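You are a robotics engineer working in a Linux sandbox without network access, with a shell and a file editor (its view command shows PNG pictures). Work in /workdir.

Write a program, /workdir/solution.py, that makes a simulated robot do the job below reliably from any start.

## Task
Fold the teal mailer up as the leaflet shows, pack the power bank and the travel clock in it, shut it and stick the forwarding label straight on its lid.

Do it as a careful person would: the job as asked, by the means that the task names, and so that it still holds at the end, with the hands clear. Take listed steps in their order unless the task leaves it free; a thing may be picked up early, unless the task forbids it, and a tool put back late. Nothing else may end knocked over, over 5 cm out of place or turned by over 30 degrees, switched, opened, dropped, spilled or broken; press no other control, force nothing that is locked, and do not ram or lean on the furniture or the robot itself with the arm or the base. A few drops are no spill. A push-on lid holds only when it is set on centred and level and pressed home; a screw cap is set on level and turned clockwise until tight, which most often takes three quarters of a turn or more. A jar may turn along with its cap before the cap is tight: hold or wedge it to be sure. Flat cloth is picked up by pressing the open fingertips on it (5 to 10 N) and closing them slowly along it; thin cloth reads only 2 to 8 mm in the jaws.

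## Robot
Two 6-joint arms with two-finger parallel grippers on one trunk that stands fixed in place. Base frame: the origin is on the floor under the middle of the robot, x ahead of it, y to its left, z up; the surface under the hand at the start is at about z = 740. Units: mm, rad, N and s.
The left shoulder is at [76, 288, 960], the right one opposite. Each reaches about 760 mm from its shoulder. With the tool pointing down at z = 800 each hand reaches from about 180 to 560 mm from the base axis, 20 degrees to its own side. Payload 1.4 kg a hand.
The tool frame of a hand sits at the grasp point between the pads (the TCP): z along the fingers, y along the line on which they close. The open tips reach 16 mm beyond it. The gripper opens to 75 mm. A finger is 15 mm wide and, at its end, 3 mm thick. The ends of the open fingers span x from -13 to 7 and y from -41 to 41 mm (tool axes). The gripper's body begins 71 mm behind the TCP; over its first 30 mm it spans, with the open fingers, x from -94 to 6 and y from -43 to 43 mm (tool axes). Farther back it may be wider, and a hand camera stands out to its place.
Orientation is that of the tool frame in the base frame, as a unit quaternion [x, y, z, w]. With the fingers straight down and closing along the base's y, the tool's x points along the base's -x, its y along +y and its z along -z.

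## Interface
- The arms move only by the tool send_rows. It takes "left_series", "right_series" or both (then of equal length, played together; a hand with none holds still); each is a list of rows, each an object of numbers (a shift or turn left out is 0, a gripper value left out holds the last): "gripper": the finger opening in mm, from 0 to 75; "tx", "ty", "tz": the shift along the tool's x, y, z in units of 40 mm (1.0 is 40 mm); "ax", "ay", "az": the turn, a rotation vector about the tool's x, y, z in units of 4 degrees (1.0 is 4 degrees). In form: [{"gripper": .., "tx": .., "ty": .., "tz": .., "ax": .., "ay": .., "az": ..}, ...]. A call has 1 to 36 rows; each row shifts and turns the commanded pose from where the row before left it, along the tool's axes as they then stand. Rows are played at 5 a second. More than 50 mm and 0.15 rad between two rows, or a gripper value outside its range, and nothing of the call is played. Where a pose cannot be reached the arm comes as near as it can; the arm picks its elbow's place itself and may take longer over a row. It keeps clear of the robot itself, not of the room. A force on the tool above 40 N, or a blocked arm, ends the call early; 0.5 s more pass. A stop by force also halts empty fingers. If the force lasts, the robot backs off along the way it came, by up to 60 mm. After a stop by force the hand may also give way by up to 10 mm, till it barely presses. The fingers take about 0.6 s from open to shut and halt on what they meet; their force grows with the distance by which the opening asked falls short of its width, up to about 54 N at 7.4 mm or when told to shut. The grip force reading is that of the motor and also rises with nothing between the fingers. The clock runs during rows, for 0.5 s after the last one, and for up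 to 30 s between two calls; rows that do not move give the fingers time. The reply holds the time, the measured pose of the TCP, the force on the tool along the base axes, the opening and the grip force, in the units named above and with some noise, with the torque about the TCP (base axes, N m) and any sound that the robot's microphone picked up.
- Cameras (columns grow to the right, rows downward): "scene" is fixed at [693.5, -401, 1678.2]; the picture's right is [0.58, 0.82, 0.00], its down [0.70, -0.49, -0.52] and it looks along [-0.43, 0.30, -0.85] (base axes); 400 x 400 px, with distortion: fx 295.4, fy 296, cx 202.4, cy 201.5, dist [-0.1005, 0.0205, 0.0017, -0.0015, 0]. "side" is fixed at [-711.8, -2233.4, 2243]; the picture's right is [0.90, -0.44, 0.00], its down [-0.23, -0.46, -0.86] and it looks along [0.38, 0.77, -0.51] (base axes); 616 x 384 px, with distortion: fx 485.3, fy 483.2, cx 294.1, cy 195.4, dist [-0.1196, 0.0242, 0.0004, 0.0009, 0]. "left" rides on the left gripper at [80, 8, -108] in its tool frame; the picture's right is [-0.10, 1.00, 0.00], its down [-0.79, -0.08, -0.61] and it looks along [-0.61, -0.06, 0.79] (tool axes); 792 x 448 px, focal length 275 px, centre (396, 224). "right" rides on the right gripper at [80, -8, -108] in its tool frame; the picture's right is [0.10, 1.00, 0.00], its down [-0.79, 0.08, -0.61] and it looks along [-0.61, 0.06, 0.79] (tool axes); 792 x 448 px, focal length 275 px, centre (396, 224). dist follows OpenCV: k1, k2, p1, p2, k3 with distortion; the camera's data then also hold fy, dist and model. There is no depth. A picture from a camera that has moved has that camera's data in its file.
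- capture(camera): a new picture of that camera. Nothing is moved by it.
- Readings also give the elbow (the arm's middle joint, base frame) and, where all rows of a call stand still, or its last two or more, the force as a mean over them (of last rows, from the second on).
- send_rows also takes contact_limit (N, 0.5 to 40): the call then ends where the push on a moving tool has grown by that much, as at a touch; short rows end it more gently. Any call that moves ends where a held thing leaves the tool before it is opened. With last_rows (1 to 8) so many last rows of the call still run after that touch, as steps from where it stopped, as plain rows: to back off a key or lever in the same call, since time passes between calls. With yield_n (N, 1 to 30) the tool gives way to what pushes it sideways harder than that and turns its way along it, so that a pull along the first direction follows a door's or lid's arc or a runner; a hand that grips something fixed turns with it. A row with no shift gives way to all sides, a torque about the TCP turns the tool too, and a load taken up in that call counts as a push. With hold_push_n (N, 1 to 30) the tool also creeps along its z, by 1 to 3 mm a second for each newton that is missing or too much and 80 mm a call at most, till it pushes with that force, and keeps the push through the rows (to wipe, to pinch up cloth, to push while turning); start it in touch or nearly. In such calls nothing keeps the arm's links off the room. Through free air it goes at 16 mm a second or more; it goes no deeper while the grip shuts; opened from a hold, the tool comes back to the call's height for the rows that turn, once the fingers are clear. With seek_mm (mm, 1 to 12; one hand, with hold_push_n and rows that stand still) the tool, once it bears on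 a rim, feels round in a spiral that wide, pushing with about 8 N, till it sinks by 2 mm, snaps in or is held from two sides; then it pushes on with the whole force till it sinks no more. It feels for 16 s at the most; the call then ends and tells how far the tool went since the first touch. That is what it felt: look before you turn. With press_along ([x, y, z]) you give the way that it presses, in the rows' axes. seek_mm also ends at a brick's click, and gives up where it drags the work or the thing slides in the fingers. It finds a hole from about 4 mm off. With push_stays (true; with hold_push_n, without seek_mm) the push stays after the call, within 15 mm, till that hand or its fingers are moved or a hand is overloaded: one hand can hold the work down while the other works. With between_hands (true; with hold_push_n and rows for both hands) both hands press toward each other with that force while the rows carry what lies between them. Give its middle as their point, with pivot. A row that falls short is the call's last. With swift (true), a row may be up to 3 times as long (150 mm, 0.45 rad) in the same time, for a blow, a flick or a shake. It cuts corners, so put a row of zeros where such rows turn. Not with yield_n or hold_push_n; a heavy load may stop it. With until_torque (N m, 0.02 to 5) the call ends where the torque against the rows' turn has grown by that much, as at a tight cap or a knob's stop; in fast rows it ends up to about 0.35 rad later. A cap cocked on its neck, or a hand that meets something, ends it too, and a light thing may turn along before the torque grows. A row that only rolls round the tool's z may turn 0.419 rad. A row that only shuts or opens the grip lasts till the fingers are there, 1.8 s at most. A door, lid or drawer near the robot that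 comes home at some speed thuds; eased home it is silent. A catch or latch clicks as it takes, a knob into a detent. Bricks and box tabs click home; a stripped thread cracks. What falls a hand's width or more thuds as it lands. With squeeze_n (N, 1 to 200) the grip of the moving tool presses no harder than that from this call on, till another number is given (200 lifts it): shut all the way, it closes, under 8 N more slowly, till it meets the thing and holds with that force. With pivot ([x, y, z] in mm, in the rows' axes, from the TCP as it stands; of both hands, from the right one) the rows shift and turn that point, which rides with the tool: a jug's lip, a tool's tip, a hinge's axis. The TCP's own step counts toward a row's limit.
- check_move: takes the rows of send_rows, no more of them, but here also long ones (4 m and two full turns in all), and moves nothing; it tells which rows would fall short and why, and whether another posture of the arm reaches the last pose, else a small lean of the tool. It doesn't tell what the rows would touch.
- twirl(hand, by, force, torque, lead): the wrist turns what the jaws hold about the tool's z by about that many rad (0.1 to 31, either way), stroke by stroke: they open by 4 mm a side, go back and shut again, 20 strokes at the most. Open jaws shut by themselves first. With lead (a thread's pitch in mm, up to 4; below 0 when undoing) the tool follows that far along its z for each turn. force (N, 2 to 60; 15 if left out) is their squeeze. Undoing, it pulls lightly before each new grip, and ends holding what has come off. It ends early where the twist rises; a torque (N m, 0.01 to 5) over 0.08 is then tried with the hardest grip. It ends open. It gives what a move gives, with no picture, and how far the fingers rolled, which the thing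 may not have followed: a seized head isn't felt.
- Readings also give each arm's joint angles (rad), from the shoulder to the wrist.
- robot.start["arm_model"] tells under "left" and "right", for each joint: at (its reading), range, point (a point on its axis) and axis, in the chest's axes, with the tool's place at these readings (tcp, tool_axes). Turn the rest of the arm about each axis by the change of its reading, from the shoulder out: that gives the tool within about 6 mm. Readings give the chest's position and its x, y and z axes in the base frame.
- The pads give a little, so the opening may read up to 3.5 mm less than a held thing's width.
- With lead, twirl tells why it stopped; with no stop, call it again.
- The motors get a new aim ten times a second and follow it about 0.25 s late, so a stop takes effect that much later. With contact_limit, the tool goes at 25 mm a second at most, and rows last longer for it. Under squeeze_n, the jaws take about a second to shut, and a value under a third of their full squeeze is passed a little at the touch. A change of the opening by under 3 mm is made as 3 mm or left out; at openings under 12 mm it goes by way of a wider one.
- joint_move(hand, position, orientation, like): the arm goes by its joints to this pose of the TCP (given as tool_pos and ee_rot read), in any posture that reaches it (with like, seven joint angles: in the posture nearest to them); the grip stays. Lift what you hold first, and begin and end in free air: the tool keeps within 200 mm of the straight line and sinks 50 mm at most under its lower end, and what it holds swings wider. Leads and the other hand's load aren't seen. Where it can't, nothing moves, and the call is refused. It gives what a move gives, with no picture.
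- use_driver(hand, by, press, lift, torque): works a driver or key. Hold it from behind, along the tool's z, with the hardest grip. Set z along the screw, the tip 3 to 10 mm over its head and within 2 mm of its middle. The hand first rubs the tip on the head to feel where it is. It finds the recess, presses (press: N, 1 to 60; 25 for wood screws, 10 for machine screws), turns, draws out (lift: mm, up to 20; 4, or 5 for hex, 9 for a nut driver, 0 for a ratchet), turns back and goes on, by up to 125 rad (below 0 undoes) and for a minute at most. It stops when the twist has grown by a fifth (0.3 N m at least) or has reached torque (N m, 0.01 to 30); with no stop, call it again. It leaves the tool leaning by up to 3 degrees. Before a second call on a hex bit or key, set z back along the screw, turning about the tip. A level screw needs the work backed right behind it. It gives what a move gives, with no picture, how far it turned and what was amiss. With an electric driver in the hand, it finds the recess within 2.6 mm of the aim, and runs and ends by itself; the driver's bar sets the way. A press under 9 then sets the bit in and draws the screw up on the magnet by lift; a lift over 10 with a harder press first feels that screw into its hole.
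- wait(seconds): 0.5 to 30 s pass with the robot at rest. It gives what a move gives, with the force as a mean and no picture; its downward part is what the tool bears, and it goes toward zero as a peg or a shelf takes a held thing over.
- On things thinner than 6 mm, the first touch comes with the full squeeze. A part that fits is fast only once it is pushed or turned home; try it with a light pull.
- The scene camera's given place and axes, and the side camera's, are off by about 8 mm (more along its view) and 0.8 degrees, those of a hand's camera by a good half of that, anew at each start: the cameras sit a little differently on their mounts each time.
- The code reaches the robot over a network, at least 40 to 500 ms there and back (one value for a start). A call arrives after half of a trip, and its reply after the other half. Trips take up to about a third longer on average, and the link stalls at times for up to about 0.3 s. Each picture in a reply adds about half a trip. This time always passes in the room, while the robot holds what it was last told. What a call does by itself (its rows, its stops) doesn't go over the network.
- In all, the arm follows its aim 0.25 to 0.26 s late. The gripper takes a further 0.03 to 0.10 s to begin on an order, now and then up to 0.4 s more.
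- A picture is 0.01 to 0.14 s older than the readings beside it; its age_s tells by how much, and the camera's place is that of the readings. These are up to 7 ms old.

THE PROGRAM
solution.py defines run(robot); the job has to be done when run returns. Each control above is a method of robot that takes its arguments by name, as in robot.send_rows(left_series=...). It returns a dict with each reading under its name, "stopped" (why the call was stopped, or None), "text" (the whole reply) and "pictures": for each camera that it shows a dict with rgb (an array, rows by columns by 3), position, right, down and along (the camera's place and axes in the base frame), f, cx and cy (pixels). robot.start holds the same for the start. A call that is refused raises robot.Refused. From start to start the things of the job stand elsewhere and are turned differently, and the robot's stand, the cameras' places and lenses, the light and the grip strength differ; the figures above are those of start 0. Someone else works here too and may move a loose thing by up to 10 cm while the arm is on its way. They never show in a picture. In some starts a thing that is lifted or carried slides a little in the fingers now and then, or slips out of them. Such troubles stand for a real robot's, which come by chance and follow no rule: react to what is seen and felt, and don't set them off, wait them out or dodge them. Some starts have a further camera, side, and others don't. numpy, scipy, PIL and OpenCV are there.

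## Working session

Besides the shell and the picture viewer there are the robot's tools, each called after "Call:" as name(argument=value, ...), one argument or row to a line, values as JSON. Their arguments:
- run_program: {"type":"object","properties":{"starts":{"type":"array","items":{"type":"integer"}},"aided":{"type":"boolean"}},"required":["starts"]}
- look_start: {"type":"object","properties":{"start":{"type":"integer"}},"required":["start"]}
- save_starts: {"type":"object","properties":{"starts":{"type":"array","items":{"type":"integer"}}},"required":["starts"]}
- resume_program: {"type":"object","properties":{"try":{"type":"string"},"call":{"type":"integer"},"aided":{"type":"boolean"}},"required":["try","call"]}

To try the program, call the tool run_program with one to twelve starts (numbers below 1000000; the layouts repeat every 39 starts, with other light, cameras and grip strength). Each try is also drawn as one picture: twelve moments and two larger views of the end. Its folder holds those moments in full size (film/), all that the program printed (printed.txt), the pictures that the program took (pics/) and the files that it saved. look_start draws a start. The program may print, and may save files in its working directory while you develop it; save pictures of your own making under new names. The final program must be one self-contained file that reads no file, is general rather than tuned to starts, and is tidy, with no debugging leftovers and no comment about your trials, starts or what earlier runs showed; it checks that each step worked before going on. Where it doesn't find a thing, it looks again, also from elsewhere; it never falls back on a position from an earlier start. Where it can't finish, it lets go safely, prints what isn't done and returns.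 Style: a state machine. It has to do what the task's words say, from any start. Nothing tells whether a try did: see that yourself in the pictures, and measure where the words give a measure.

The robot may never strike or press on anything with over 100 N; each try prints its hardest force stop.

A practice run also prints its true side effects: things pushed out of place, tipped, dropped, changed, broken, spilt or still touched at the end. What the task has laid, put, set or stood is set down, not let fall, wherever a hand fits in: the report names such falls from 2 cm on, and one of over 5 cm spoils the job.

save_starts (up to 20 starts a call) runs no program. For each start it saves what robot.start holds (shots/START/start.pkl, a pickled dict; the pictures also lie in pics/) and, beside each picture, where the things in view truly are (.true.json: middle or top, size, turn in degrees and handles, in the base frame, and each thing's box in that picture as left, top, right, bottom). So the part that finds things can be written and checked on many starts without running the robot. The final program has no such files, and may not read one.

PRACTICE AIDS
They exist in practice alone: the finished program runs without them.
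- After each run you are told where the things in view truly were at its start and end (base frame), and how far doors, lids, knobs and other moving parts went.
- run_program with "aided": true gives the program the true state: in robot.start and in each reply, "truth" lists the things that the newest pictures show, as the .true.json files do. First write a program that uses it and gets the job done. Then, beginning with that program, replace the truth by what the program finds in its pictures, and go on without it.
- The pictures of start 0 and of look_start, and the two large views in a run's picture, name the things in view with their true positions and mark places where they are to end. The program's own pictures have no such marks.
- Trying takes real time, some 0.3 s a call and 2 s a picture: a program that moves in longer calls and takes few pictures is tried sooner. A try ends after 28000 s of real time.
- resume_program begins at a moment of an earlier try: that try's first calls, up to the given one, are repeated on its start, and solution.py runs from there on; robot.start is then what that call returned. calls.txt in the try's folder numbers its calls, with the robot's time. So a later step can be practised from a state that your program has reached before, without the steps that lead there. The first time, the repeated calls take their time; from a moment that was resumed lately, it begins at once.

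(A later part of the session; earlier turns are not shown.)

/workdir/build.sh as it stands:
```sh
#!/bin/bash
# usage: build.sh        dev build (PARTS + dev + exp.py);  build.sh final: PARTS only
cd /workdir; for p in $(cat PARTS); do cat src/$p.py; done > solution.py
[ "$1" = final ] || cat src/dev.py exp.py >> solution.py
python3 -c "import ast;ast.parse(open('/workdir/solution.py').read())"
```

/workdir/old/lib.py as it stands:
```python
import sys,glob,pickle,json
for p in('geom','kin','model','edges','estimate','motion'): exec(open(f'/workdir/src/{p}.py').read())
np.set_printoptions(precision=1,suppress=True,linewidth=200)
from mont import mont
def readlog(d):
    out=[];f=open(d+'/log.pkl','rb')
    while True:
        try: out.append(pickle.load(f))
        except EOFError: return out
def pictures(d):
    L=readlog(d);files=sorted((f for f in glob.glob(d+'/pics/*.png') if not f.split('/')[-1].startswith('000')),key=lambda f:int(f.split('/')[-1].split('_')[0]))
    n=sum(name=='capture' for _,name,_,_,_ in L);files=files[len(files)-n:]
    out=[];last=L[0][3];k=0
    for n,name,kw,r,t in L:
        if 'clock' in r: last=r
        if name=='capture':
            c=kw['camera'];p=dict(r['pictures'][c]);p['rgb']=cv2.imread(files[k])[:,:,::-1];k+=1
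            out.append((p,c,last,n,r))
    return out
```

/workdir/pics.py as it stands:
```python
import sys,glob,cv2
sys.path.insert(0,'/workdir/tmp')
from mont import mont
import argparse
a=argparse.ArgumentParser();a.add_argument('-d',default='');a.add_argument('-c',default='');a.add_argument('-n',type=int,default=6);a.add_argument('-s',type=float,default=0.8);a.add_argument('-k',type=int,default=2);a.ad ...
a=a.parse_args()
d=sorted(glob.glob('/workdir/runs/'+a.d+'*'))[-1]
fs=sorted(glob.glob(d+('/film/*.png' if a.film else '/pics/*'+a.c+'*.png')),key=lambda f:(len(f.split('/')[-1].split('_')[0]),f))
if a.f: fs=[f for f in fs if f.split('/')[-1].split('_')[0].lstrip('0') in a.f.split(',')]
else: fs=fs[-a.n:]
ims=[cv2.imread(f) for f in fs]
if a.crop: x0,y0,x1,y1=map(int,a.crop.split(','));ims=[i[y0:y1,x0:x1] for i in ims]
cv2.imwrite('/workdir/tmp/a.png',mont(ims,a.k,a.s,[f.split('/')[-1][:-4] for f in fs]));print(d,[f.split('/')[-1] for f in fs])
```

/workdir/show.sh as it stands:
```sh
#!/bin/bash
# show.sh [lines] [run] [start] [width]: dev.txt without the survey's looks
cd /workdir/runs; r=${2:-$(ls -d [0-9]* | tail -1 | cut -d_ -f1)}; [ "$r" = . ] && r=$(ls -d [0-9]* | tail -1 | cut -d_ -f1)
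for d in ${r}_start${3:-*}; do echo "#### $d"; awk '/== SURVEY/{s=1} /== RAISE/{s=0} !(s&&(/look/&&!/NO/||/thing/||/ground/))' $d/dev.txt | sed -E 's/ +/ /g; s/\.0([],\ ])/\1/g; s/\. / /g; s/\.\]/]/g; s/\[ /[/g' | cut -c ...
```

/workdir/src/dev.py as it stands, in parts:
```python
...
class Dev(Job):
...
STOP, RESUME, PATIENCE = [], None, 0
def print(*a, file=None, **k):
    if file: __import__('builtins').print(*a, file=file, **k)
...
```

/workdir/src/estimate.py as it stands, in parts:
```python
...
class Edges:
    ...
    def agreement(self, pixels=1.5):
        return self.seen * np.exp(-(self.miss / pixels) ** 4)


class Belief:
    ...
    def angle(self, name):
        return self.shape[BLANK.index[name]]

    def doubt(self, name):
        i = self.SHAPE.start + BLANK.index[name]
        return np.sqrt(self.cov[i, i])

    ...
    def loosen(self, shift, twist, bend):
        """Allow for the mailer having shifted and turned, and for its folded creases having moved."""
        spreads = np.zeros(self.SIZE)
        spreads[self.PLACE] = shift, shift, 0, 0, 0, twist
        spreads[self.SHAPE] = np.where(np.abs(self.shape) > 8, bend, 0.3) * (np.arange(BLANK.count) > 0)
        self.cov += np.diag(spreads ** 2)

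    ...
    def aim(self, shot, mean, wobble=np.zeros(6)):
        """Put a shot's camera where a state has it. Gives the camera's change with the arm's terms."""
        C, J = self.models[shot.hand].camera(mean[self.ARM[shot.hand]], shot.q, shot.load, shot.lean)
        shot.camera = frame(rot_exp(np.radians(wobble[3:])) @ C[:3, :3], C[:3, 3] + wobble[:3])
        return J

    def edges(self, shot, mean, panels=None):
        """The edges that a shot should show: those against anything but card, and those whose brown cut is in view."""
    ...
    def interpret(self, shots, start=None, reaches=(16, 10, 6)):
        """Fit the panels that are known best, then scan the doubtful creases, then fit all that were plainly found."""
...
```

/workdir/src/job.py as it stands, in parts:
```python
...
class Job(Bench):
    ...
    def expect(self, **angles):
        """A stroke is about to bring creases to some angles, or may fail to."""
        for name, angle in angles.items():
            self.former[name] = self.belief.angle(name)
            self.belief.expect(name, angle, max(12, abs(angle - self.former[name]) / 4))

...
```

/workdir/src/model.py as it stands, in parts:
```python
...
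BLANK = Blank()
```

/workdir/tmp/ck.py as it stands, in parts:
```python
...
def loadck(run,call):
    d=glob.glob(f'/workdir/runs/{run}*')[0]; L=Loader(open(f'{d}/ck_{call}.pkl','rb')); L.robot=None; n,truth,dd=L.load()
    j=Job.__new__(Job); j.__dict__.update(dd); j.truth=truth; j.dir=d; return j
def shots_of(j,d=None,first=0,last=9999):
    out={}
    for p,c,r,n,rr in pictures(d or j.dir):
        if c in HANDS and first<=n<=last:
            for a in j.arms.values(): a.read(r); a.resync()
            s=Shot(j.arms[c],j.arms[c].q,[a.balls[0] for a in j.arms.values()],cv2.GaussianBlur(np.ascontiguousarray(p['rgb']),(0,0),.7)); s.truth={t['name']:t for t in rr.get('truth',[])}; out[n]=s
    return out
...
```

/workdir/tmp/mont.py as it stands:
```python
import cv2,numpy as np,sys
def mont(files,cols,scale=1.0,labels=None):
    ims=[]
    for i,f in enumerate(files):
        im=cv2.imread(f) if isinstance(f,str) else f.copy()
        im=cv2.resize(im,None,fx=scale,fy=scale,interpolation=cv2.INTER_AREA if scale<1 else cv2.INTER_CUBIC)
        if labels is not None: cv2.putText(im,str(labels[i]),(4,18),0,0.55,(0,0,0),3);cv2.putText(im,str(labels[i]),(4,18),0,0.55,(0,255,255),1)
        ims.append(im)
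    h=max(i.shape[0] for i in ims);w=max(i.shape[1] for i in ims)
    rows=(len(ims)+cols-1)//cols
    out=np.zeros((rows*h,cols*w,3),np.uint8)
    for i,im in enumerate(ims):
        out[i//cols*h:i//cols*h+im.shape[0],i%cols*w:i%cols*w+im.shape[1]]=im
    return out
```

```bash
cd /workdir && ./show.sh 400 . '*' 170 | grep -v -E "spy (press|back|down|up|over) " | tail -75
```

```text
#### 106_start6
399 == ROLL_SIDES cpu 1 clock 760
404 carry [427 -57.6 -78 ] [420 20 -102] [421 18.3 -102.2]
404 take l side=-1 lean=42 along=-22 m=20
410 look l 236 0.73 [421.3 20.6 -101.7] d[-12 -5 -1] f=89 b=88 feR=88 beR=82
414 spy in [-18.7 -59.2 37.4] w 29.6 F [0.1 -0.6 1.9] [433, 26, 741] -101 0 b=88 beR=81 f=89 feR=86
419 stroke r side=-1 lean=20 along=-15 m=9
421 look r 326 0.89 [420.8 25.9 -101.7] d[-9 -0 -1] f=89 b=88 feR=88? beR=82
444 spy shut [81.7 -13.6 21.8] w 20.8 F [-3.4 1.4 2.6] [428, 25, 742] -102 0 b=88 beR=90 f=90 feR=90 iR=77 oR=90 tR=87
 !! 447 heard: click, click
453 look r 244 0.81 [420.2 25.2 -101.6] d[-9 0 -1] f=90 b=89
453 == ROLL_SIDES cpu 7 clock 851
453 == PACK cpu 7 clock 851
457 stroke r facing=-1 lean=35 tilt=10 skew=0 along=0 m=9
457 grasp r facing=-1 tilt=0 skew=0 along=0 lean=35 m=12
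460 spot power bank [560.7 -421 ] -44 [574, -422, 748] 136.0
462 spot power bank [559.2 -422 ] -43 [574, -422, 748] 136.0
465 spy in [402.8 226.8 0.2] w 65.9 F [-0.2 -0.5 5.9] [429, 25, 741] -101 0 f=90
470 look r 229 0.93 [417.8 24.6 -101.7] d[-11 -0 -1] f=92 b=88
476 spy in [-23.3 4.3 7.5] w 45.8 F [1 -2.2 5 ] [429, 25, 741] -101 0 b=89 f=90
479 inside power bank 146 [-22.4 13 17 ]
479 == PACK cpu 13 clock 906
479 take r side=1 lean=15 along=-40 m=21
481 look r 137 0.84 [418.8 25.1 -101.8] d[-10 0 -1] f=90 b=90
485 spy in [-45.9 -54.6 42.7] w 29.8 F [1.4 -0.2 1.8] [429, 25, 741] -101 0 b=89 f=90
493 carry [417.8 24.6 -101.7] [420 20 -92] [418 21.5 -92 ]
496 stroke r facing=-1 lean=35 tilt=-10 skew=0 along=0 m=12
496 grasp r facing=1 tilt=0 skew=0 along=0 lean=35 m=15
498 spot travel clock [397.1 -391.5] 12 [410, -395, 749] -167.0
502 spot travel clock [397.6 -391.5] 12 [410, -395, 749] -167.0
505 spy in [418.7 -8.1 1.6] w 74 F [-1.6 -2 9.2] [429, 21, 741] -91 0 
509 look r 284 0.87 [418.2 21.1 -91.8] d[-11 0 -1] f=91 b=89
515 spy in [35.3 6.7 10.3] w 53.6 F [0.1 -0.8 5 ] [429, 21, 741] -91 0 b=89 f=90
518 inside travel clock 76 [30.9 9.7 18 ]
518 == PACK cpu 18 clock 970
518 == BEND_TUCK cpu 18 clock 970
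518 end cpu 18 clock 970
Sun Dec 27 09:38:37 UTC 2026
```

```bash
cd /workdir && cat > exp.py <<'E'
STOP=['PEEL_LABEL']; Dev.SPY=True; PATIENCE=0
RESUME='/workdir/runs/106_start6/ck_518.pkl'
E
./build.sh
```

```text
(no output)
```

Call:
resume_program(
  try="106_start6",
  call=518,
  aided=true,
)

```text
start 6: the program ran to its end; ended at 1036 s after 34 calls; force stops 0; side effects: parcel left side is still touched; parcel left inner is still touched; picture: runs/107_start6/film.png
truly, at the start (base frame, mm): teal mailer middle [368.0, -40.0, 741.0], turned -69.0 degrees; power bank middle [574.0, -422.0, 748.0], turned 136.0 degrees; teal mailer inside top [372.0, -38.0, 743.0], turned -69.0 degrees; travel clock middle [410.0, -395.0, 749.0], turned -167.0 degrees; forwarding label middle [415.0, 307.0, 815.0], turned -52.0 degrees; teal mailer left front ear middle [248.0, 31.0, 741.0], turned to -0.0 degrees (shut 90.0, open 0.0); teal mailer left outer wall middle [325.0, 72.0, 741.0], turned to -0.0 degrees (shut 90.0, open 0.0); teal mailer left wall top middle [312.0, 105.0, 741.0], turned to -0.0 degrees (shut 90.0, open 0.0); teal mailer left inner wall middle [300.0, 137.0, 741.0], turned to 0.0 degrees (shut 90.0, open 0.0); teal mailer front wall middle [287.0, -71.0, 741.0], turned to 0.0 degrees (shut 90.0, open 0.0); teal mailer left back ear middle [409.0, 94.0, 741.0], turned to 0.0 degrees (shut 90.0, open 0.0); teal mailer back wall middle [451.0, -8.0, 741.0], turned to -0.0 degrees (shut 90.0, open 0.0); teal mailer left lid wing middle [495.0, 117.0, 741.0], turned to 0.0 degrees (shut 90.0, open 0.0); teal mailer right front ear middle [328.0, -174.0, 741.0], turned to -0.0 degrees (shut 90.0, open 0.0); teal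 mailer right outer wall middle [412.0, -151.0, 741.0], turned to -0.0 degrees (shut 90.0, open 0.0); teal mailer lid middle [531.0, 24.0, 741.0], turned to 0.0 degrees (shut 90.0, open 0.0)
truly, at the end (base frame, mm): teal mailer middle [444.0, 18.0, 743.0], turned -134.0 degrees; power bank middle [466.0, 38.0, 752.0], turned 46.0 degrees; teal mailer inside top [447.0, 15.0, 744.0], turned -134.0 degrees; travel clock middle [425.0, -7.0, 754.0], turned -134.0 degrees; forwarding label middle [415.0, 307.0, 815.0], turned -52.0 degrees; teal mailer left wall top middle [504.0, 80.0, 805.0], turned to 86.5 degrees (shut 90.0, open 0.0); teal mailer left inner wall middle [501.0, 78.0, 774.0], turned to 93.9 degrees (shut 90.0, open 0.0); teal mailer left outer wall middle [506.0, 82.0, 773.0], turned to 89.6 degrees (shut 90.0, open 0.0); teal mailer left front ear middle [481.0, 102.0, 772.0], turned to 89.5 degrees (shut 90.0, open 0.0); teal mailer tuck flap middle [470.0, -2.0, 931.0], turned to 54.4 degrees (shut 90.0, open 0.0); teal mailer left lid wing middle [556.0, 53.0, 859.0], turned to 1.2 degrees (shut 90.0, open 0.0); teal mailer front wall middle [404.0, 58.0, 774.0], turned to 89.6 degrees (shut 90.0, open 0.0); teal mailer back wall middle [486.0, -21.0, 775.0], turned to 89.3 degrees (shut 90.0, open 0.0); teal mailer lid middle [487.0, -20.0, 861.0], turned to 1.4 degrees (shut 90.0, open 0.0); teal mailer right lid wing middle [417.0, -92.0, 863.0], turned to 0.9 degrees (shut 90.0, open 0.0); teal mailer right inner wall middle [389.0, -40.0, 777.0], turned to 98.2 degrees (shut 90.0, open 0.0)
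truly, parts that move: teal mailer left front ear turns from 90 (shut) to 0 (open) degrees: -0 at the start, -0 to 89.5 on the way, 89.5 at the end; teal mailer left outer wall turns from 90 (shut) to 0 (open) degrees: -0 at the start, -0 to 89.6 on the way, 89.6 at the end; teal mailer left wall top turns from 90 (shut) to 0 (open) degrees: -0 at the start, -0 to 86.5 on the way, 86.5 at the end; teal mailer left inner wall turns from 90 (shut) to 0 (open) degrees: 0 at the start, 0 to 98 on the way, 93.9 at the end; teal mailer front wall turns from 90 (shut) to 0 (open) degrees: 0 at the start, 0 to 90 on the way, 89.6 at the end; teal mailer left back ear turns from 90 (shut) to 0 (open) degrees: 0 at the start, 0 to 89.5 on the way, 89.5 at the end; teal mailer back wall turns from 90 (shut) to 0 (open) degrees: -0 at the start, -0 to 89.5 on the way, 89.3 at the end; teal mailer left lid wing turns from 90 (shut) to 0 (open) degrees: 0 at the start, 0 to 1.4 on the way, 1.2 at the end
```

```bash
cd /workdir && ./show.sh 400 . '*' 170 | tail -75
```

```text
#### 107_start6
518 == BEND_TUCK cpu 2 clock 971
518 take l side=1 lean=45 along=0 m=20
521 look l 372 0.75 [417.7 17.2 -91.3] d[-11 -4 -0] f=94(90) b=87 tR=74(81)
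527 spy in [-86.6 -1.4 37.8] w 29.6 F [-1.2 -3.1 1.7] [429, 21, 741] -91 0 b=89 f=90
533 carry [418.2 21.1 -91.8] [430 10 -133] [429.8 11.3 -133.4]
534 stroke r side=-1 lean=45 along=0 slope=15 back=20 m=13
536 look r 119 0.50 NO
536 look r 111 0.78 [431.6 14.3 -133.2] d[-11 -2 -0] f=89 b=89 tR=74?
540 spy in [-1.2 57.2 210.6] w 53.6 F [0.6 -0.7 1.7] [443, 16, 744] -133 2 b=89 f=90
542 spy shut [-2.9 39.5 206.8] w 2 F [-4.6 1 1.4] [443, 16, 744] -133 2 b=90 f=90 tuck=11
544 spy over [1.3 53.2 167 ] w 2.1 F [5 -0.8 7.4] [443, 19, 742] -135 0 b=87 f=90 lid=-14 tuck=107
546 spy back [-1.6 23.8 190.9] w 2 F [1 1 0.3] [444, 18, 743] -134 1 b=89 f=90 tuck=59
549 look r 85 0.83 [431 12.9 -135 ] d[-13 -5 -1] f=90 b=91 tuck=58?(54) tR=74?
549 == BEND_TUCK cpu 8 clock 1026
551 look r 157 0.60 NO
551 look r 189 0.52 NO
551 look r 190 0.51 NO
551 XX the mailer does not look as it should bend_tuck:2592 short:2222 inspect:2015 notice:1998
552 spy at trouble [444, 18, 743] -134 1 b=89 f=90 tuck=54
552 == RECOVER cpu 11 clock 1033
552 end cpu 11 clock 1033
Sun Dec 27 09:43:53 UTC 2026
```

```bash
cd /workdir && cat src/edges.py src/estimate.py; cat tmp/ck.py tmp/lib.py
```

```text
# ---------------------------------------------------------------- pictures

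class Lens:
    """A hand camera's projection."""

    def __init__(self, picture):
        self.focal = np.array([picture['f'], picture.get('fy', picture['f'])], float)
        self.centre = np.array([picture['cx'], picture['cy']], float) - 0.5
        self.size = np.array(np.shape(picture['rgb'])[1::-1])

    def project(self, points):
        """Pixels of points given in the camera's frame."""
        return points[..., :2] / np.maximum(points[..., 2:], 1.0) * self.focal + self.centre

    def rays(self, pixels):
        flat = (np.asarray(pixels, float) - self.centre) / self.focal
        return np.concatenate([flat, np.ones_like(flat[..., :1])], -1)

    def shows(self, points, margin=5):
        pixels = self.project(points)
        return (points[..., 2] > 20) & ((pixels >= margin) & (pixels < self.size - margin)).all(-1)


class Colours:
    """What an array of colours shows: card, table, the red clock, something white or something dark."""

    def __init__(self, rgb):
        r, g, b = np.moveaxis(rgb.astype(np.float32), -1, 0)
        self.tint, self.bright = g - r, np.maximum(r, g)
        self.teal, warm = self.tint / (g + r + 20), (r - b) / (r + b + 40)
        self.card = self.teal > 0.17
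        self.red = (self.teal < -0.3) & (r > 50)
        self.table = (warm > 0.18) & (self.bright > 55) & ~self.red
        self.white = (warm < 0.16) & (np.abs(self.teal) < 0.1) & (self.bright > 105)
        self.dark = (self.bright < 100) & ~self.card & ~self.table & ~self.red


def sample(image, pixels):
    """Values of an image at a two-dimensional array of pixels."""
    pixels = np.clip(pixels, -1e4, 1e4).astype(np.float32)
    return cv2.remap(image, pixels[..., 0], pixels[..., 1], cv2.INTER_LINEAR, borderMode=cv2.BORDER_REPLICATE)


def peaks(strength, offsets):
    """Place and height of each row's highest peak, to a fraction of a step."""
    rows = np.arange(len(strength))
    k = np.clip(strength.argmax(1), 1, strength.shape[1] - 2)
    a, b, c = strength[rows, k - 1], strength[rows, k], strength[rows, k + 1]
    shift = np.clip(0.5 * (a - c) / np.minimum(a - 2 * b + c, -1e-6), -1, 1)
    return offsets[k] + shift * (offsets[1] - offsets[0]), b


def fingertip_pixels(images):
    """The two open fingertips in a hand's pictures: the only things that stay dark in all of them."""
    parts = [image[140:260, 270:522] for image in images]
    liveliness = np.percentile([2.0 * part.max(-1) - part.min(-1) for part in parts], 70, axis=0)
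    image = cv2.resize(liveliness.astype(np.float32), None, fx=4, fy=4, interpolation=cv2.INTER_LINEAR)
    tips = []
    for start in (0, 504):
        half = image[:, start:start + 504]
        dark, bright = np.percentile(half[-60:], 10), np.median(half[:160])
        count, labels, stats, _ = cv2.connectedComponentsWithStats((half < (dark + bright) / 2).astype(np.uint8))
        if count < 2:
            return None
        rows, columns = np.nonzero(labels == 1 + stats[1:, cv2.CC_STAT_AREA].argmax())
        cap = rows < rows.min() + 8
        tips.append(((columns[cap].mean() + start + 0.5) / 4 + 269.5, rows.min() / 4 + 139.5))
    return np.array(tips)


class Shot:
    """A hand camera's picture, or one that is only planned, with the motor angles and the arms' bulk."""

    def __init__(self, arm, q, balls, image=None):
        self.hand, self.lens, self.q, self.load, self.lean = arm.hand, arm.lens, q, arm.model.load(q), arm.lean
        self.camera = arm.model.camera(arm.model.terms, q, self.load, self.lean)[0]
        self.image = image
        balls = np.reshape(apply(inverse(self.camera), balls), (-1, 3))
        radii = np.resize(Bulk.RADII, len(balls)) + 2
        ahead = (balls[:, 2] > 0) & (np.linalg.norm(balls, axis=1) > radii + 15)
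        self.balls, self.radii = balls[ahead], radii[ahead]

    def hidden(self, points):
        """Whether an arm is in the way of points that are given in the camera's frame."""
        distance = np.linalg.norm(points, axis=-1, keepdims=True)
        along = points / distance @ self.balls.T
        return ((along < distance + self.radii) & ((self.balls ** 2).sum(1) - along ** 2 < self.radii ** 2)).any(-1)

    def pixels(self, points):
        return self.lens.project(apply(inverse(self.camera), points))

    def on_level(self, pixels, z):
        """Where the rays through pixels meet a height."""
        rays = self.lens.rays(pixels) @ self.camera[:3, :3].T
        return self.camera[:3, 3] + rays * (z - self.camera[2, 3]) / np.minimum(rays[..., 2:], -0.02)


# ---------------------------------------------------------------- what is believed about arms and mailer

TIP = np.array([6.0, 39.2, 15.0])


class Edges:
    """Places in one picture at which the card's teal face should end, and where it was found to."""

    def __init__(self, shot, points, owner, pixels, normal):
        self.shot, self.points, self.owner, self.found, self.normal = shot, points, owner, pixels, normal
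        self.seen, self.miss = np.ones(len(points), bool), np.zeros(len(points))

    def seek(self, reach):
        """Look across each edge, within reach pixels."""
        if len(self.points):
            offsets = np.arange(-reach - 3, reach + 3.01, 0.5)
            line = Colours(sample(self.shot.image, self.found[:, None] + offsets[:, None] * self.normal[:, None]))
            inside, beyond, offsets = line.teal[:, :-12], line.teal[:, 9:-3], offsets[6:-6]
            drop = (line.tint[:, 5:-7] - line.tint[:, 7:-5]) / (np.abs(line.tint[:, :-12]) + 12)
            drop *= (inside > 0.15) & (beyond < inside - 0.12)
            self.miss, height = peaks(drop * np.exp(-(offsets / reach) ** 2 / 3), offsets)
            self.found, self.seen = self.found + self.miss[:, None] * self.normal, height > 0.08
        return self

    def agreement(self, pixels=1.5):
        return self.seen * np.exp(-(self.miss / pixels) ** 4)


class Belief:
    """One Gaussian over both arms' error terms, the mailer's place and its crease angles."""
    ARM = {'left': slice(0, ArmModel.SIZE), 'right': slice(ArmModel.SIZE, 2 * ArmModel.SIZE)}
    PLACE = slice(2 * ArmModel.SIZE, 2 * ArmModel.SIZE + 6)
    SHAPE = slice(PLACE.stop, PLACE.stop + BLANK.count)
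    SIZE = SHAPE.stop
    WOBBLE = np.array([0.7, 0.7, 0.7, 0.2, 0.2, 0.2])

    def __init__(self, models):
        self.models = models
        self.mean = np.r_[ArmModel.MEAN, ArmModel.MEAN, 400, 0, TABLE_Z + CARD / 2, 0, 0, -90, np.zeros(BLANK.count)]
        self.cov = np.diag(np.r_[ArmModel.SPREAD, ArmModel.SPREAD, 30, 30, 0.05, 0.02, 0.02, 8,
                                 np.full(BLANK.count, 0.02)] ** 2)

    def box(self, mean=None):
        place = (self.mean if mean is None else mean)[self.PLACE]
        return frame(rot_z(place[5]) @ rot_exp(np.radians([place[3], place[4], 0])), place[:3])

    @property
    def place(self):
        return self.mean[self.PLACE][[0, 1, 5]]

    @property
    def shape(self):
        return self.mean[self.SHAPE]

    def angle(self, name):
        return self.shape[BLANK.index[name]]

    def doubt(self, name):
        i = self.SHAPE.start + BLANK.index[name]
        return np.sqrt(self.cov[i, i])

    def reset(self, i, value, spread):
        self.cov[i, :] = self.cov[:, i] = 0
        self.cov[i, i], self.mean[i] = spread ** 2, value

    def expect(self, name, angle, spread):
        self.reset(self.SHAPE.start + BLANK.index[name], angle, spread)

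    def put(self, place, shift, twist):
        for k, value, spread in zip((0, 1, 5), place, (shift, shift, twist)):
            self.reset(self.PLACE.start + k, value, spread)

    def lift(self, height):
        """The mailer hangs this high in a hand, or at 0 lies on the table."""
        for k, value, spread in ((2, TABLE_Z + CARD / 2 + height, 5), (3, 0, 4), (4, 0, 4)):
            self.reset(self.PLACE.start + k, value, spread if height else spread / 200)

    def loosen(self, shift, twist, bend):
        """Allow for the mailer having shifted and turned, and for its folded creases having moved."""
        spreads = np.zeros(self.SIZE)
        spreads[self.PLACE] = shift, shift, 0, 0, 0, twist
        spreads[self.SHAPE] = np.where(np.abs(self.shape) > 8, bend, 0.3) * (np.arange(BLANK.count) > 0)
        self.cov += np.diag(spreads ** 2)

    def gain(self, shot, weights):
        """By how much a planned shot would lessen the doubt about some of the state."""
        jacobian = self.aim(shot, self.mean)
        J, wobble = self.linearise(self.edges(shot, self.mean), jacobian, self.mean)
        J = np.c_[J, wobble]
        H = J.T @ J / 9 + np.diag(np.r_[np.zeros(self.SIZE), self.WOBBLE ** -2])
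        H[:self.SIZE, :self.SIZE] += np.linalg.inv(self.cov)
        return weights @ (np.sqrt(np.diag(self.cov)) - np.sqrt(np.diag(np.linalg.inv(H))[:self.SIZE]))

    def see_fingertips(self, shots):
        """Fix the camera's place on the hand from where it sees the open fingertips."""
        hand, pixels = shots[0].hand, fingertip_pixels([shot.image for shot in shots])
        if pixels is None:
            return
        model, part, mean = self.models[hand], self.ARM[hand], self.mean.copy()

        def pixels_at(terms):
            return shots[0].lens.project(apply(inverse(model.true_mount(terms)), [TIP * (1, -1, 1), TIP])).ravel()
        for _ in range(4):
            now = pixels_at(mean[part])
            H = np.zeros((4, self.SIZE))
            for k in range(24, 30):
                H[:, part.start + k] = (pixels_at(mean[part] + 0.01 * np.eye(ArmModel.SIZE)[k]) - now) / 0.01
            gain = self.cov @ H.T @ np.linalg.inv(H @ self.cov @ H.T + 0.3 ** 2 * np.eye(4))
            mean = self.mean + gain @ (pixels.ravel() - now + H @ (mean - self.mean))
        if np.abs(pixels_at(mean[part]) - pixels.ravel()).max() < 1.5:
            self.adopt(mean, self.cov - gain @ H @ self.cov)

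    def aim(self, shot, mean, wobble=np.zeros(6)):
        """Put a shot's camera where a state has it. Gives the camera's change with the arm's terms."""
        C, J = self.models[shot.hand].camera(mean[self.ARM[shot.hand]], shot.q, shot.load, shot.lean)
        shot.camera = frame(rot_exp(np.radians(wobble[3:])) @ C[:3, :3], C[:3, 3] + wobble[:3])
        return J

    def edges(self, shot, mean, panels=None):
        """The edges that a shot should show: those against anything but card, and those whose brown cut is in view."""
        lens, frames = shot.lens, BLANK.frames(mean[self.SHAPE])
        to_camera = inverse(shot.camera) @ self.box(mean)
        eye = inverse(to_camera)[:3, 3]
        index = np.arange(len(BLANK.owner)) if panels is None else np.flatnonzero(panels[BLANK.owner])
        seen = apply(to_camera, apply(frames[BLANK.owner[index]], BLANK.edge[index]))
        shown = lens.shows(seen)
        index = index[shown][~shot.hidden(seen[shown])]
        panel, cut = frames[BLANK.owner[index]], BLANK.neighbour[index] < 0
        middle, face = apply(panel, BLANK.edge[index]), panel[:, :3, 2]
        along, outward = rotate(panel[:, :3, :3], BLANK.along[index]), rotate(panel[:, :3, :3], BLANK.outward[index])
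        distance = np.linalg.norm(middle - eye, axis=1, keepdims=True)
        sight = (middle - eye) / distance
        across = unit(cross(along, sight) + 1e-9)
        across *= np.where((across * outward).sum(1, keepdims=True) < 0, -1, 1)
        step, rise = distance / lens.focal[0] * across, (across * face).sum(1)
        near, far = -np.sign((sight * face).sum(1)) * CARD / 2, np.sign(rise) * CARD / 2
        stripe = cut * np.abs((far - near) * rise) * lens.focal[0] / distance[:, 0]
        rim = middle + far[:, None] * face
        own, inside, just, farther = (BLANK.cast(frames, eye, targets).min(0) for targets in (
            middle - 0.5 * outward, middle - 2.5 * step, rim + 2 * step, rim + 5 * step))
        keep = (own > 1 - 4 / distance[:, 0]) & np.isfinite(inside) & (np.abs((along * sight).sum(1)) < 0.97)
        keep &= np.isinf(just) & np.isinf(farther) | (stripe > 1.5) & (just > 1 - 2 / distance[:, 0])
        lift = np.where(cut, near, far)[keep, None]
        pixels, ahead, aside = (lens.project(apply(to_camera, (middle + shift)[keep] + lift * face[keep]))
                                for shift in (0, along, step))
        normal = unit((ahead - pixels)[:, ::-1] * (1, -1) + 1e-9)
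        normal *= np.sign(((aside - pixels) * normal).sum(1, keepdims=True))
        return Edges(shot, BLANK.edge[index[keep]] + lift * UP, BLANK.owner[index[keep]], pixels, normal)

    def linearise(self, edges, camera_jacobian, mean):
        """Work out the edges' misses in pixels. Gives their change with the state and with the picture's wobble."""
        lens, C, box = edges.shot.lens, edges.shot.camera, self.box(mean)
        frames = box @ BLANK.frames(mean[self.SHAPE])
        world = apply(frames[edges.owner], edges.points)
        seen = apply(inverse(C), world)
        seen[:, 2] = np.maximum(seen[:, 2], 5.0)
        edges.miss = ((edges.found - lens.project(seen)) * edges.normal).sum(1)
        scaled = edges.normal * lens.focal / seen[:, 2:]
        pull = np.c_[scaled, -(scaled * seen[:, :2]).sum(1) / seen[:, 2]] @ C[:3, :3].T
        by_camera = -np.c_[pull, cross(world - C[:3, 3], pull)]
        J = np.zeros((len(world), self.SIZE))
        J[:, self.ARM[edges.shot.hand]] = by_camera @ camera_jacobian
        box_axes = np.c_[box[:3, :2], UP]
        J[:, self.PLACE] = np.c_[pull, np.radians(cross(world - box[:3, 3], pull) @ box_axes)]
        axes, pivots = rotate(frames[:, :3, :3], BLANK.axis), apply(frames, BLANK.pivot)
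        swing = cross(world, pull) @ axes.T - pull @ cross(axes, pivots).T
        J[:, self.SHAPE] = np.radians(swing) * BLANK.carries[:, edges.owner].T
        J[:, self.SHAPE.start] = 0
        return J, by_camera * np.r_[1, 1, 1, np.radians([1, 1, 1])]

    def fit(self, shots, start, reaches, panels=None):
        """Fit the state to pictures, from a first guess. Gives mean, covariance and edges; the belief stays as it is."""
        size = self.SIZE + 6 * len(shots)
        prior, x = np.zeros((2, size))
        prior[:self.SIZE], x[:self.SIZE] = self.mean, start
        knowledge = np.diag(np.r_[np.zeros(self.SIZE), np.tile(self.WOBBLE ** -2, len(shots))])
        knowledge[:self.SIZE, :self.SIZE] = np.linalg.inv(self.cov)
        wobbles = [slice(first, first + 6) for first in range(self.SIZE, size, 6)]
        for reach in reaches:
            for shot, part in zip(shots, wobbles):
                self.aim(shot, x, x[part])
            found = [self.edges(shot, x, panels).seek(reach) for shot in shots]
            for _ in range(3):
                H, g = knowledge.copy(), knowledge @ (prior - x)
                for part, edges in zip(wobbles, found):
                    J = np.zeros((len(edges.points), size))
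                    J[:, :self.SIZE], J[:, part] = self.linearise(edges, self.aim(edges.shot, x, x[part]), x)
                    noise = 0.3 * reach
                    weight = edges.seen / noise ** 2 / (1 + (edges.miss / noise) ** 2)
                    H += J.T @ (J * weight[:, None])
                    g += J.T @ (edges.miss * weight)
                x = x + np.linalg.solve(H, g)
        return x[:self.SIZE], np.linalg.inv(H)[:self.SIZE, :self.SIZE], found

    def scan(self, shots, mean, i, panels):
        """The angle of a crease, within the doubt about it, at which some panels' edges meet the pictures, if any."""
        k, mean = self.SHAPE.start + i, mean.copy()
        spread = np.sqrt(self.cov[k, k])
        angles = self.mean[k] + 3.0 * np.arange(-int(0.9 * spread), int(0.9 * spread) + 1)
        angles = angles[(angles > (-60 if 'ear' in BLANK.names[i] else -25)) & (angles < 130)]
        scores = -((angles - self.mean[k]) / spread) ** 2 / 2
        for n, mean[k] in enumerate(angles):
            scores[n] += sum((self.edges(shot, mean, panels).seek(4).agreement(3) - 0.4).sum() for shot in shots)
        return angles[scores.argmax()] if scores.max(initial=0) > 3.5 else None

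    def interpret(self, shots, start=None, reaches=(16, 10, 6)):
        """Fit the panels that are known best, then scan the doubtful creases, then fit all that were plainly found."""
        doubtful = np.sqrt(np.diag(self.cov)[self.SHAPE]) > 6
        unknown = doubtful.copy()

        def known():
            return ~BLANK.carries[unknown].any(0)
        mean = self.fit(shots, self.mean if start is None else start, reaches, known())[0]
        for i in np.flatnonzero(doubtful):
            if known()[BLANK.parent[i]]:
                unknown[i] = False
                angle = self.scan(shots, mean, i, BLANK.carries[i] & known())
                unknown[i] = angle is None
                mean[self.SHAPE.start + i] = self.shape[i] if angle is None else angle
        fitted, cov, found = self.fit(shots, mean, (6, 4, 3), known())
        vague = doubtful & ~unknown & ((np.abs(fitted - mean) > 9) | (np.diag(cov) > 3.5 ** 2))[self.SHAPE]
        if not vague.any():
            return fitted, cov, found
        unknown |= vague
        mean[self.SHAPE][vague] = self.shape[vague]
        return self.fit(shots, mean, (6, 4, 3), known())

    def adopt(self, mean, cov):
        self.mean, self.cov = mean.copy(), (cov + cov.T) / 2
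        for hand in HANDS:
            self.models[hand].terms = self.mean[self.ARM[hand]].copy()
from lib import *
_d=os.getcwd(); os.chdir('/workdir/tmp'); exec(compile(open('/workdir/src/dev.py').read(),'dev.py','exec')); os.chdir(_d)
def loadck(run,call):
    d=glob.glob(f'/workdir/runs/{run}*')[0]; L=Loader(open(f'{d}/ck_{call}.pkl','rb')); L.robot=None; n,truth,dd=L.load()
    j=Job.__new__(Job); j.__dict__.update(dd); j.truth=truth; j.dir=d; return j
def shots_of(j,d=None,first=0,last=9999):
    out={}
    for p,c,r,n,rr in pictures(d or j.dir):
        if c in HANDS and first<=n<=last:
            for a in j.arms.values(): a.read(r); a.resync()
            s=Shot(j.arms[c],j.arms[c].q,[a.balls[0] for a in j.arms.values()],cv2.GaussianBlur(np.ascontiguousarray(p['rgb']),(0,0),.7)); s.truth={t['name']:t for t in rr.get('truth',[])}; out[n]=s
    return out
from builtins import print
import sys,glob,pickle,json,os
PARTS=open('/workdir/PARTS').read().split()
for p in PARTS: exec(compile(open(f'/workdir/src/{p}.py').read(),p+'.py','exec'))
np.set_printoptions(precision=1,suppress=True,linewidth=200)
from mont import mont
def readlog(d):
    out=[];f=open(d+'/log.pkl','rb')
    while True:
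        try: out.append(pickle.load(f))
        except EOFError: return out
def pictures(d):
    L=readlog(d);files=sorted((f for f in glob.glob(d+'/pics/*.png') if not f.split('/')[-1].startswith('000')),key=lambda f:int(f.split('/')[-1].split('_')[0]))
    n=sum(name=='capture' for _,name,_,_,_ in L);files=files[len(files)-n:]
    out=[];last=L[0][3];k=0
    for n,name,kw,r,t in L:
        if 'clock' in r: last=r
        if name=='capture':
            c=kw['camera'];p=dict(r['pictures'][c]);p['rgb']=cv2.imread(files[k])[:,:,::-1];k+=1
            out.append((p,c,last,n,r))
    return out
```

```bash
cd /workdir && ls runs/107_start6/pics | tail -20; python3 pics.py -c right -n 4 -s .8 -k 2
```

```text
577_left.json
577_left.png
584_scene.json
584_scene.png
593_right.json
593_right.png
597_scene.json
597_scene.png
599_scene.json
599_scene.png
601_scene.json
601_scene.png
603_scene.json
603_scene.png
606_right.json
606_right.png
608_right.json
608_right.png
609_scene.json
609_scene.png
/workdir/runs/107_start6 ['574_right.png', '593_right.png', '606_right.png', '608_right.png']
```

View /workdir/tmp/a.png

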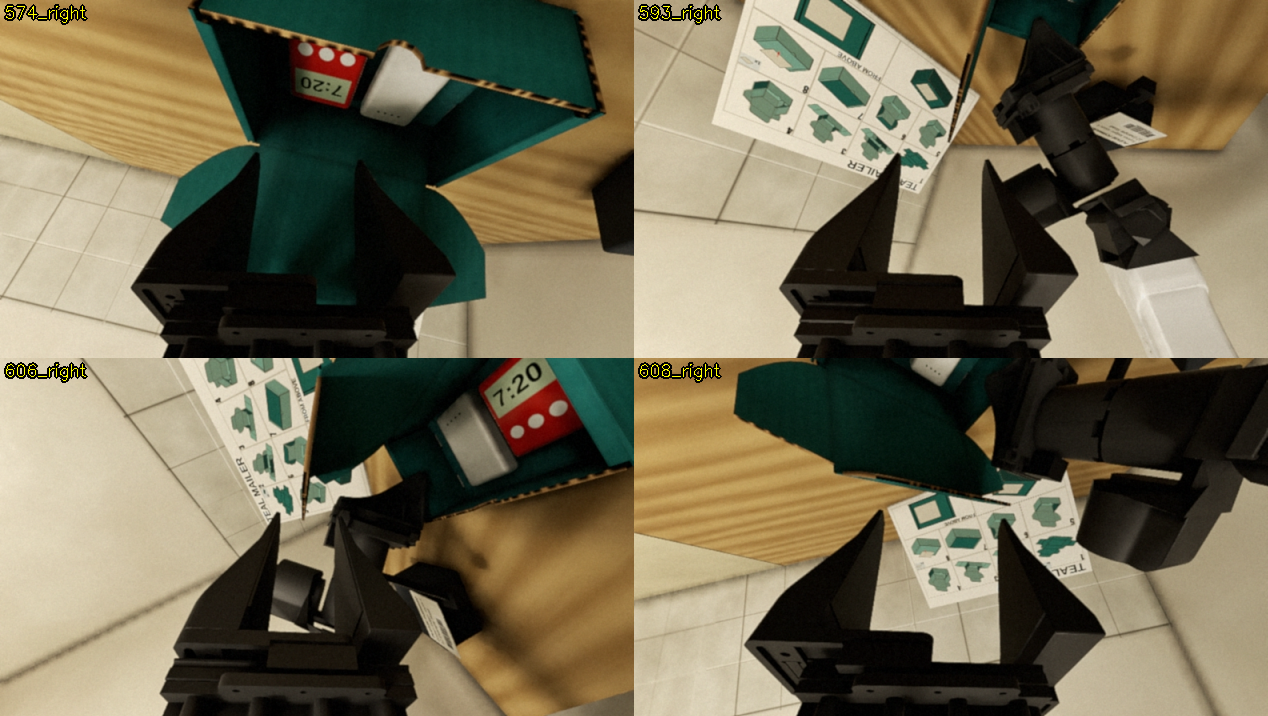

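```bash
cd /workdir && cat > tmp/ov.py <<'E'
from ck import *
# ov.py run ck call [name=angle ...]: overlay of the fit for the picture at that call
run,ck,call=sys.argv[1],sys.argv[2],int(sys.argv[3])
j=loadck(run,ck); S=shots_of(j,first=call,last=call); s=S[call]
for a in sys.argv[4:]:
    k,v=a.split('='); j.belief.expect(k,float(v),12)
b=j.belief; b.loosen(2,.6,2)
print({k:(round(b.angle(k)),round(b.doubt(k),1)) for k in BLANK.names})
def draw(mean,found=None):
    im=np.clip(255*(s.image/255.)**.6,0,255).astype(np.uint8).copy(); im=cv2.resize(im,None,fx=1.6,fy=1.6)
    if found is None: b.aim(s,mean); E=b.edges(s,mean); ag=np.zeros(len(E.points))+.5; px=E.found
    else: E=found; ag=E.agreement(); px=E.found-E.miss[:,None]*E.normal
    for p,a,se in zip(px,ag,E.seen): cv2.circle(im,tuple(int(v) for v in p*1.6),2,(255,255,0) if found is None else (0,255,0) if a>.5 else (255,0,0) if not se else (255,0,255),-1)
    return im
mean,cov,found=b.interpret([s]); E=found[0]
print('agree',E.agreement().mean(),len(E.points),{BLANK.names[o]:(int((E.owner==o).sum()),round(float(E.agreement()[E.owner==o].mean()),2),round(float(E.seen[E.owner==o].mean()),2)) for o in set(E.owner)})
print(mean[b.PLACE],{k:round(mean[b.SHAPE][i]) for i,k in enumerate(BLANK.names)})
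cv2.imwrite('/workdir/tmp/a.png',draw(mean,E)[...,::-1])
E
cd tmp && python3 ov.py 107_start6 549 551
```

```text
{'floor': (0, np.float64(0.0)), 'front': (90, np.float64(2.6)), 'back': (91, np.float64(2.6)), 'lid': (2, np.float64(1.8)), 'tuck': (58, np.float64(15.2)), 'front_earR': (90, np.float64(11.9)), 'back_earR': (90, np.float64(11.9)), 'wingR': (2, np.float64(0.7)), 'outerR': (91, np.float64(10.6)), 'topR': (74, np.float64(10.8)), 'innerR': (98, np.float64(11.8)), 'front_earL': (89, np.float64(10.6)), 'back_earL': (93, np.float64(10.8)), 'wingL': (0, np.float64(0.6)), 'outerL': (85, np.float64(3.7)), 'topL': (98, np.float64(11.4)), 'innerL': (89, np.float64(12.4))}
agree 0.6443391365305214 158 {'lid': (4, 0.42, 0.5), 'tuck': (72, 0.55, 0.58), 'wingR': (36, 0.63, 0.64), 'wingL': (34, 0.81, 0.91), 'outerL': (12, 0.87, 0.92)}
[ 435.7   15.2  741.4   -0.     0.  -133.6] {'floor': 0, 'front': 89, 'back': 90, 'lid': 2, 'tuck': 54, 'front_earR': 90, 'back_earR': 90, 'wingR': 1, 'outerR': 91, 'topR': 74, 'innerR': 98, 'front_earL': 89, 'back_earL': 93, 'wingL': 0, 'outerL': 89, 'topL': 99, 'innerL': 89}
```

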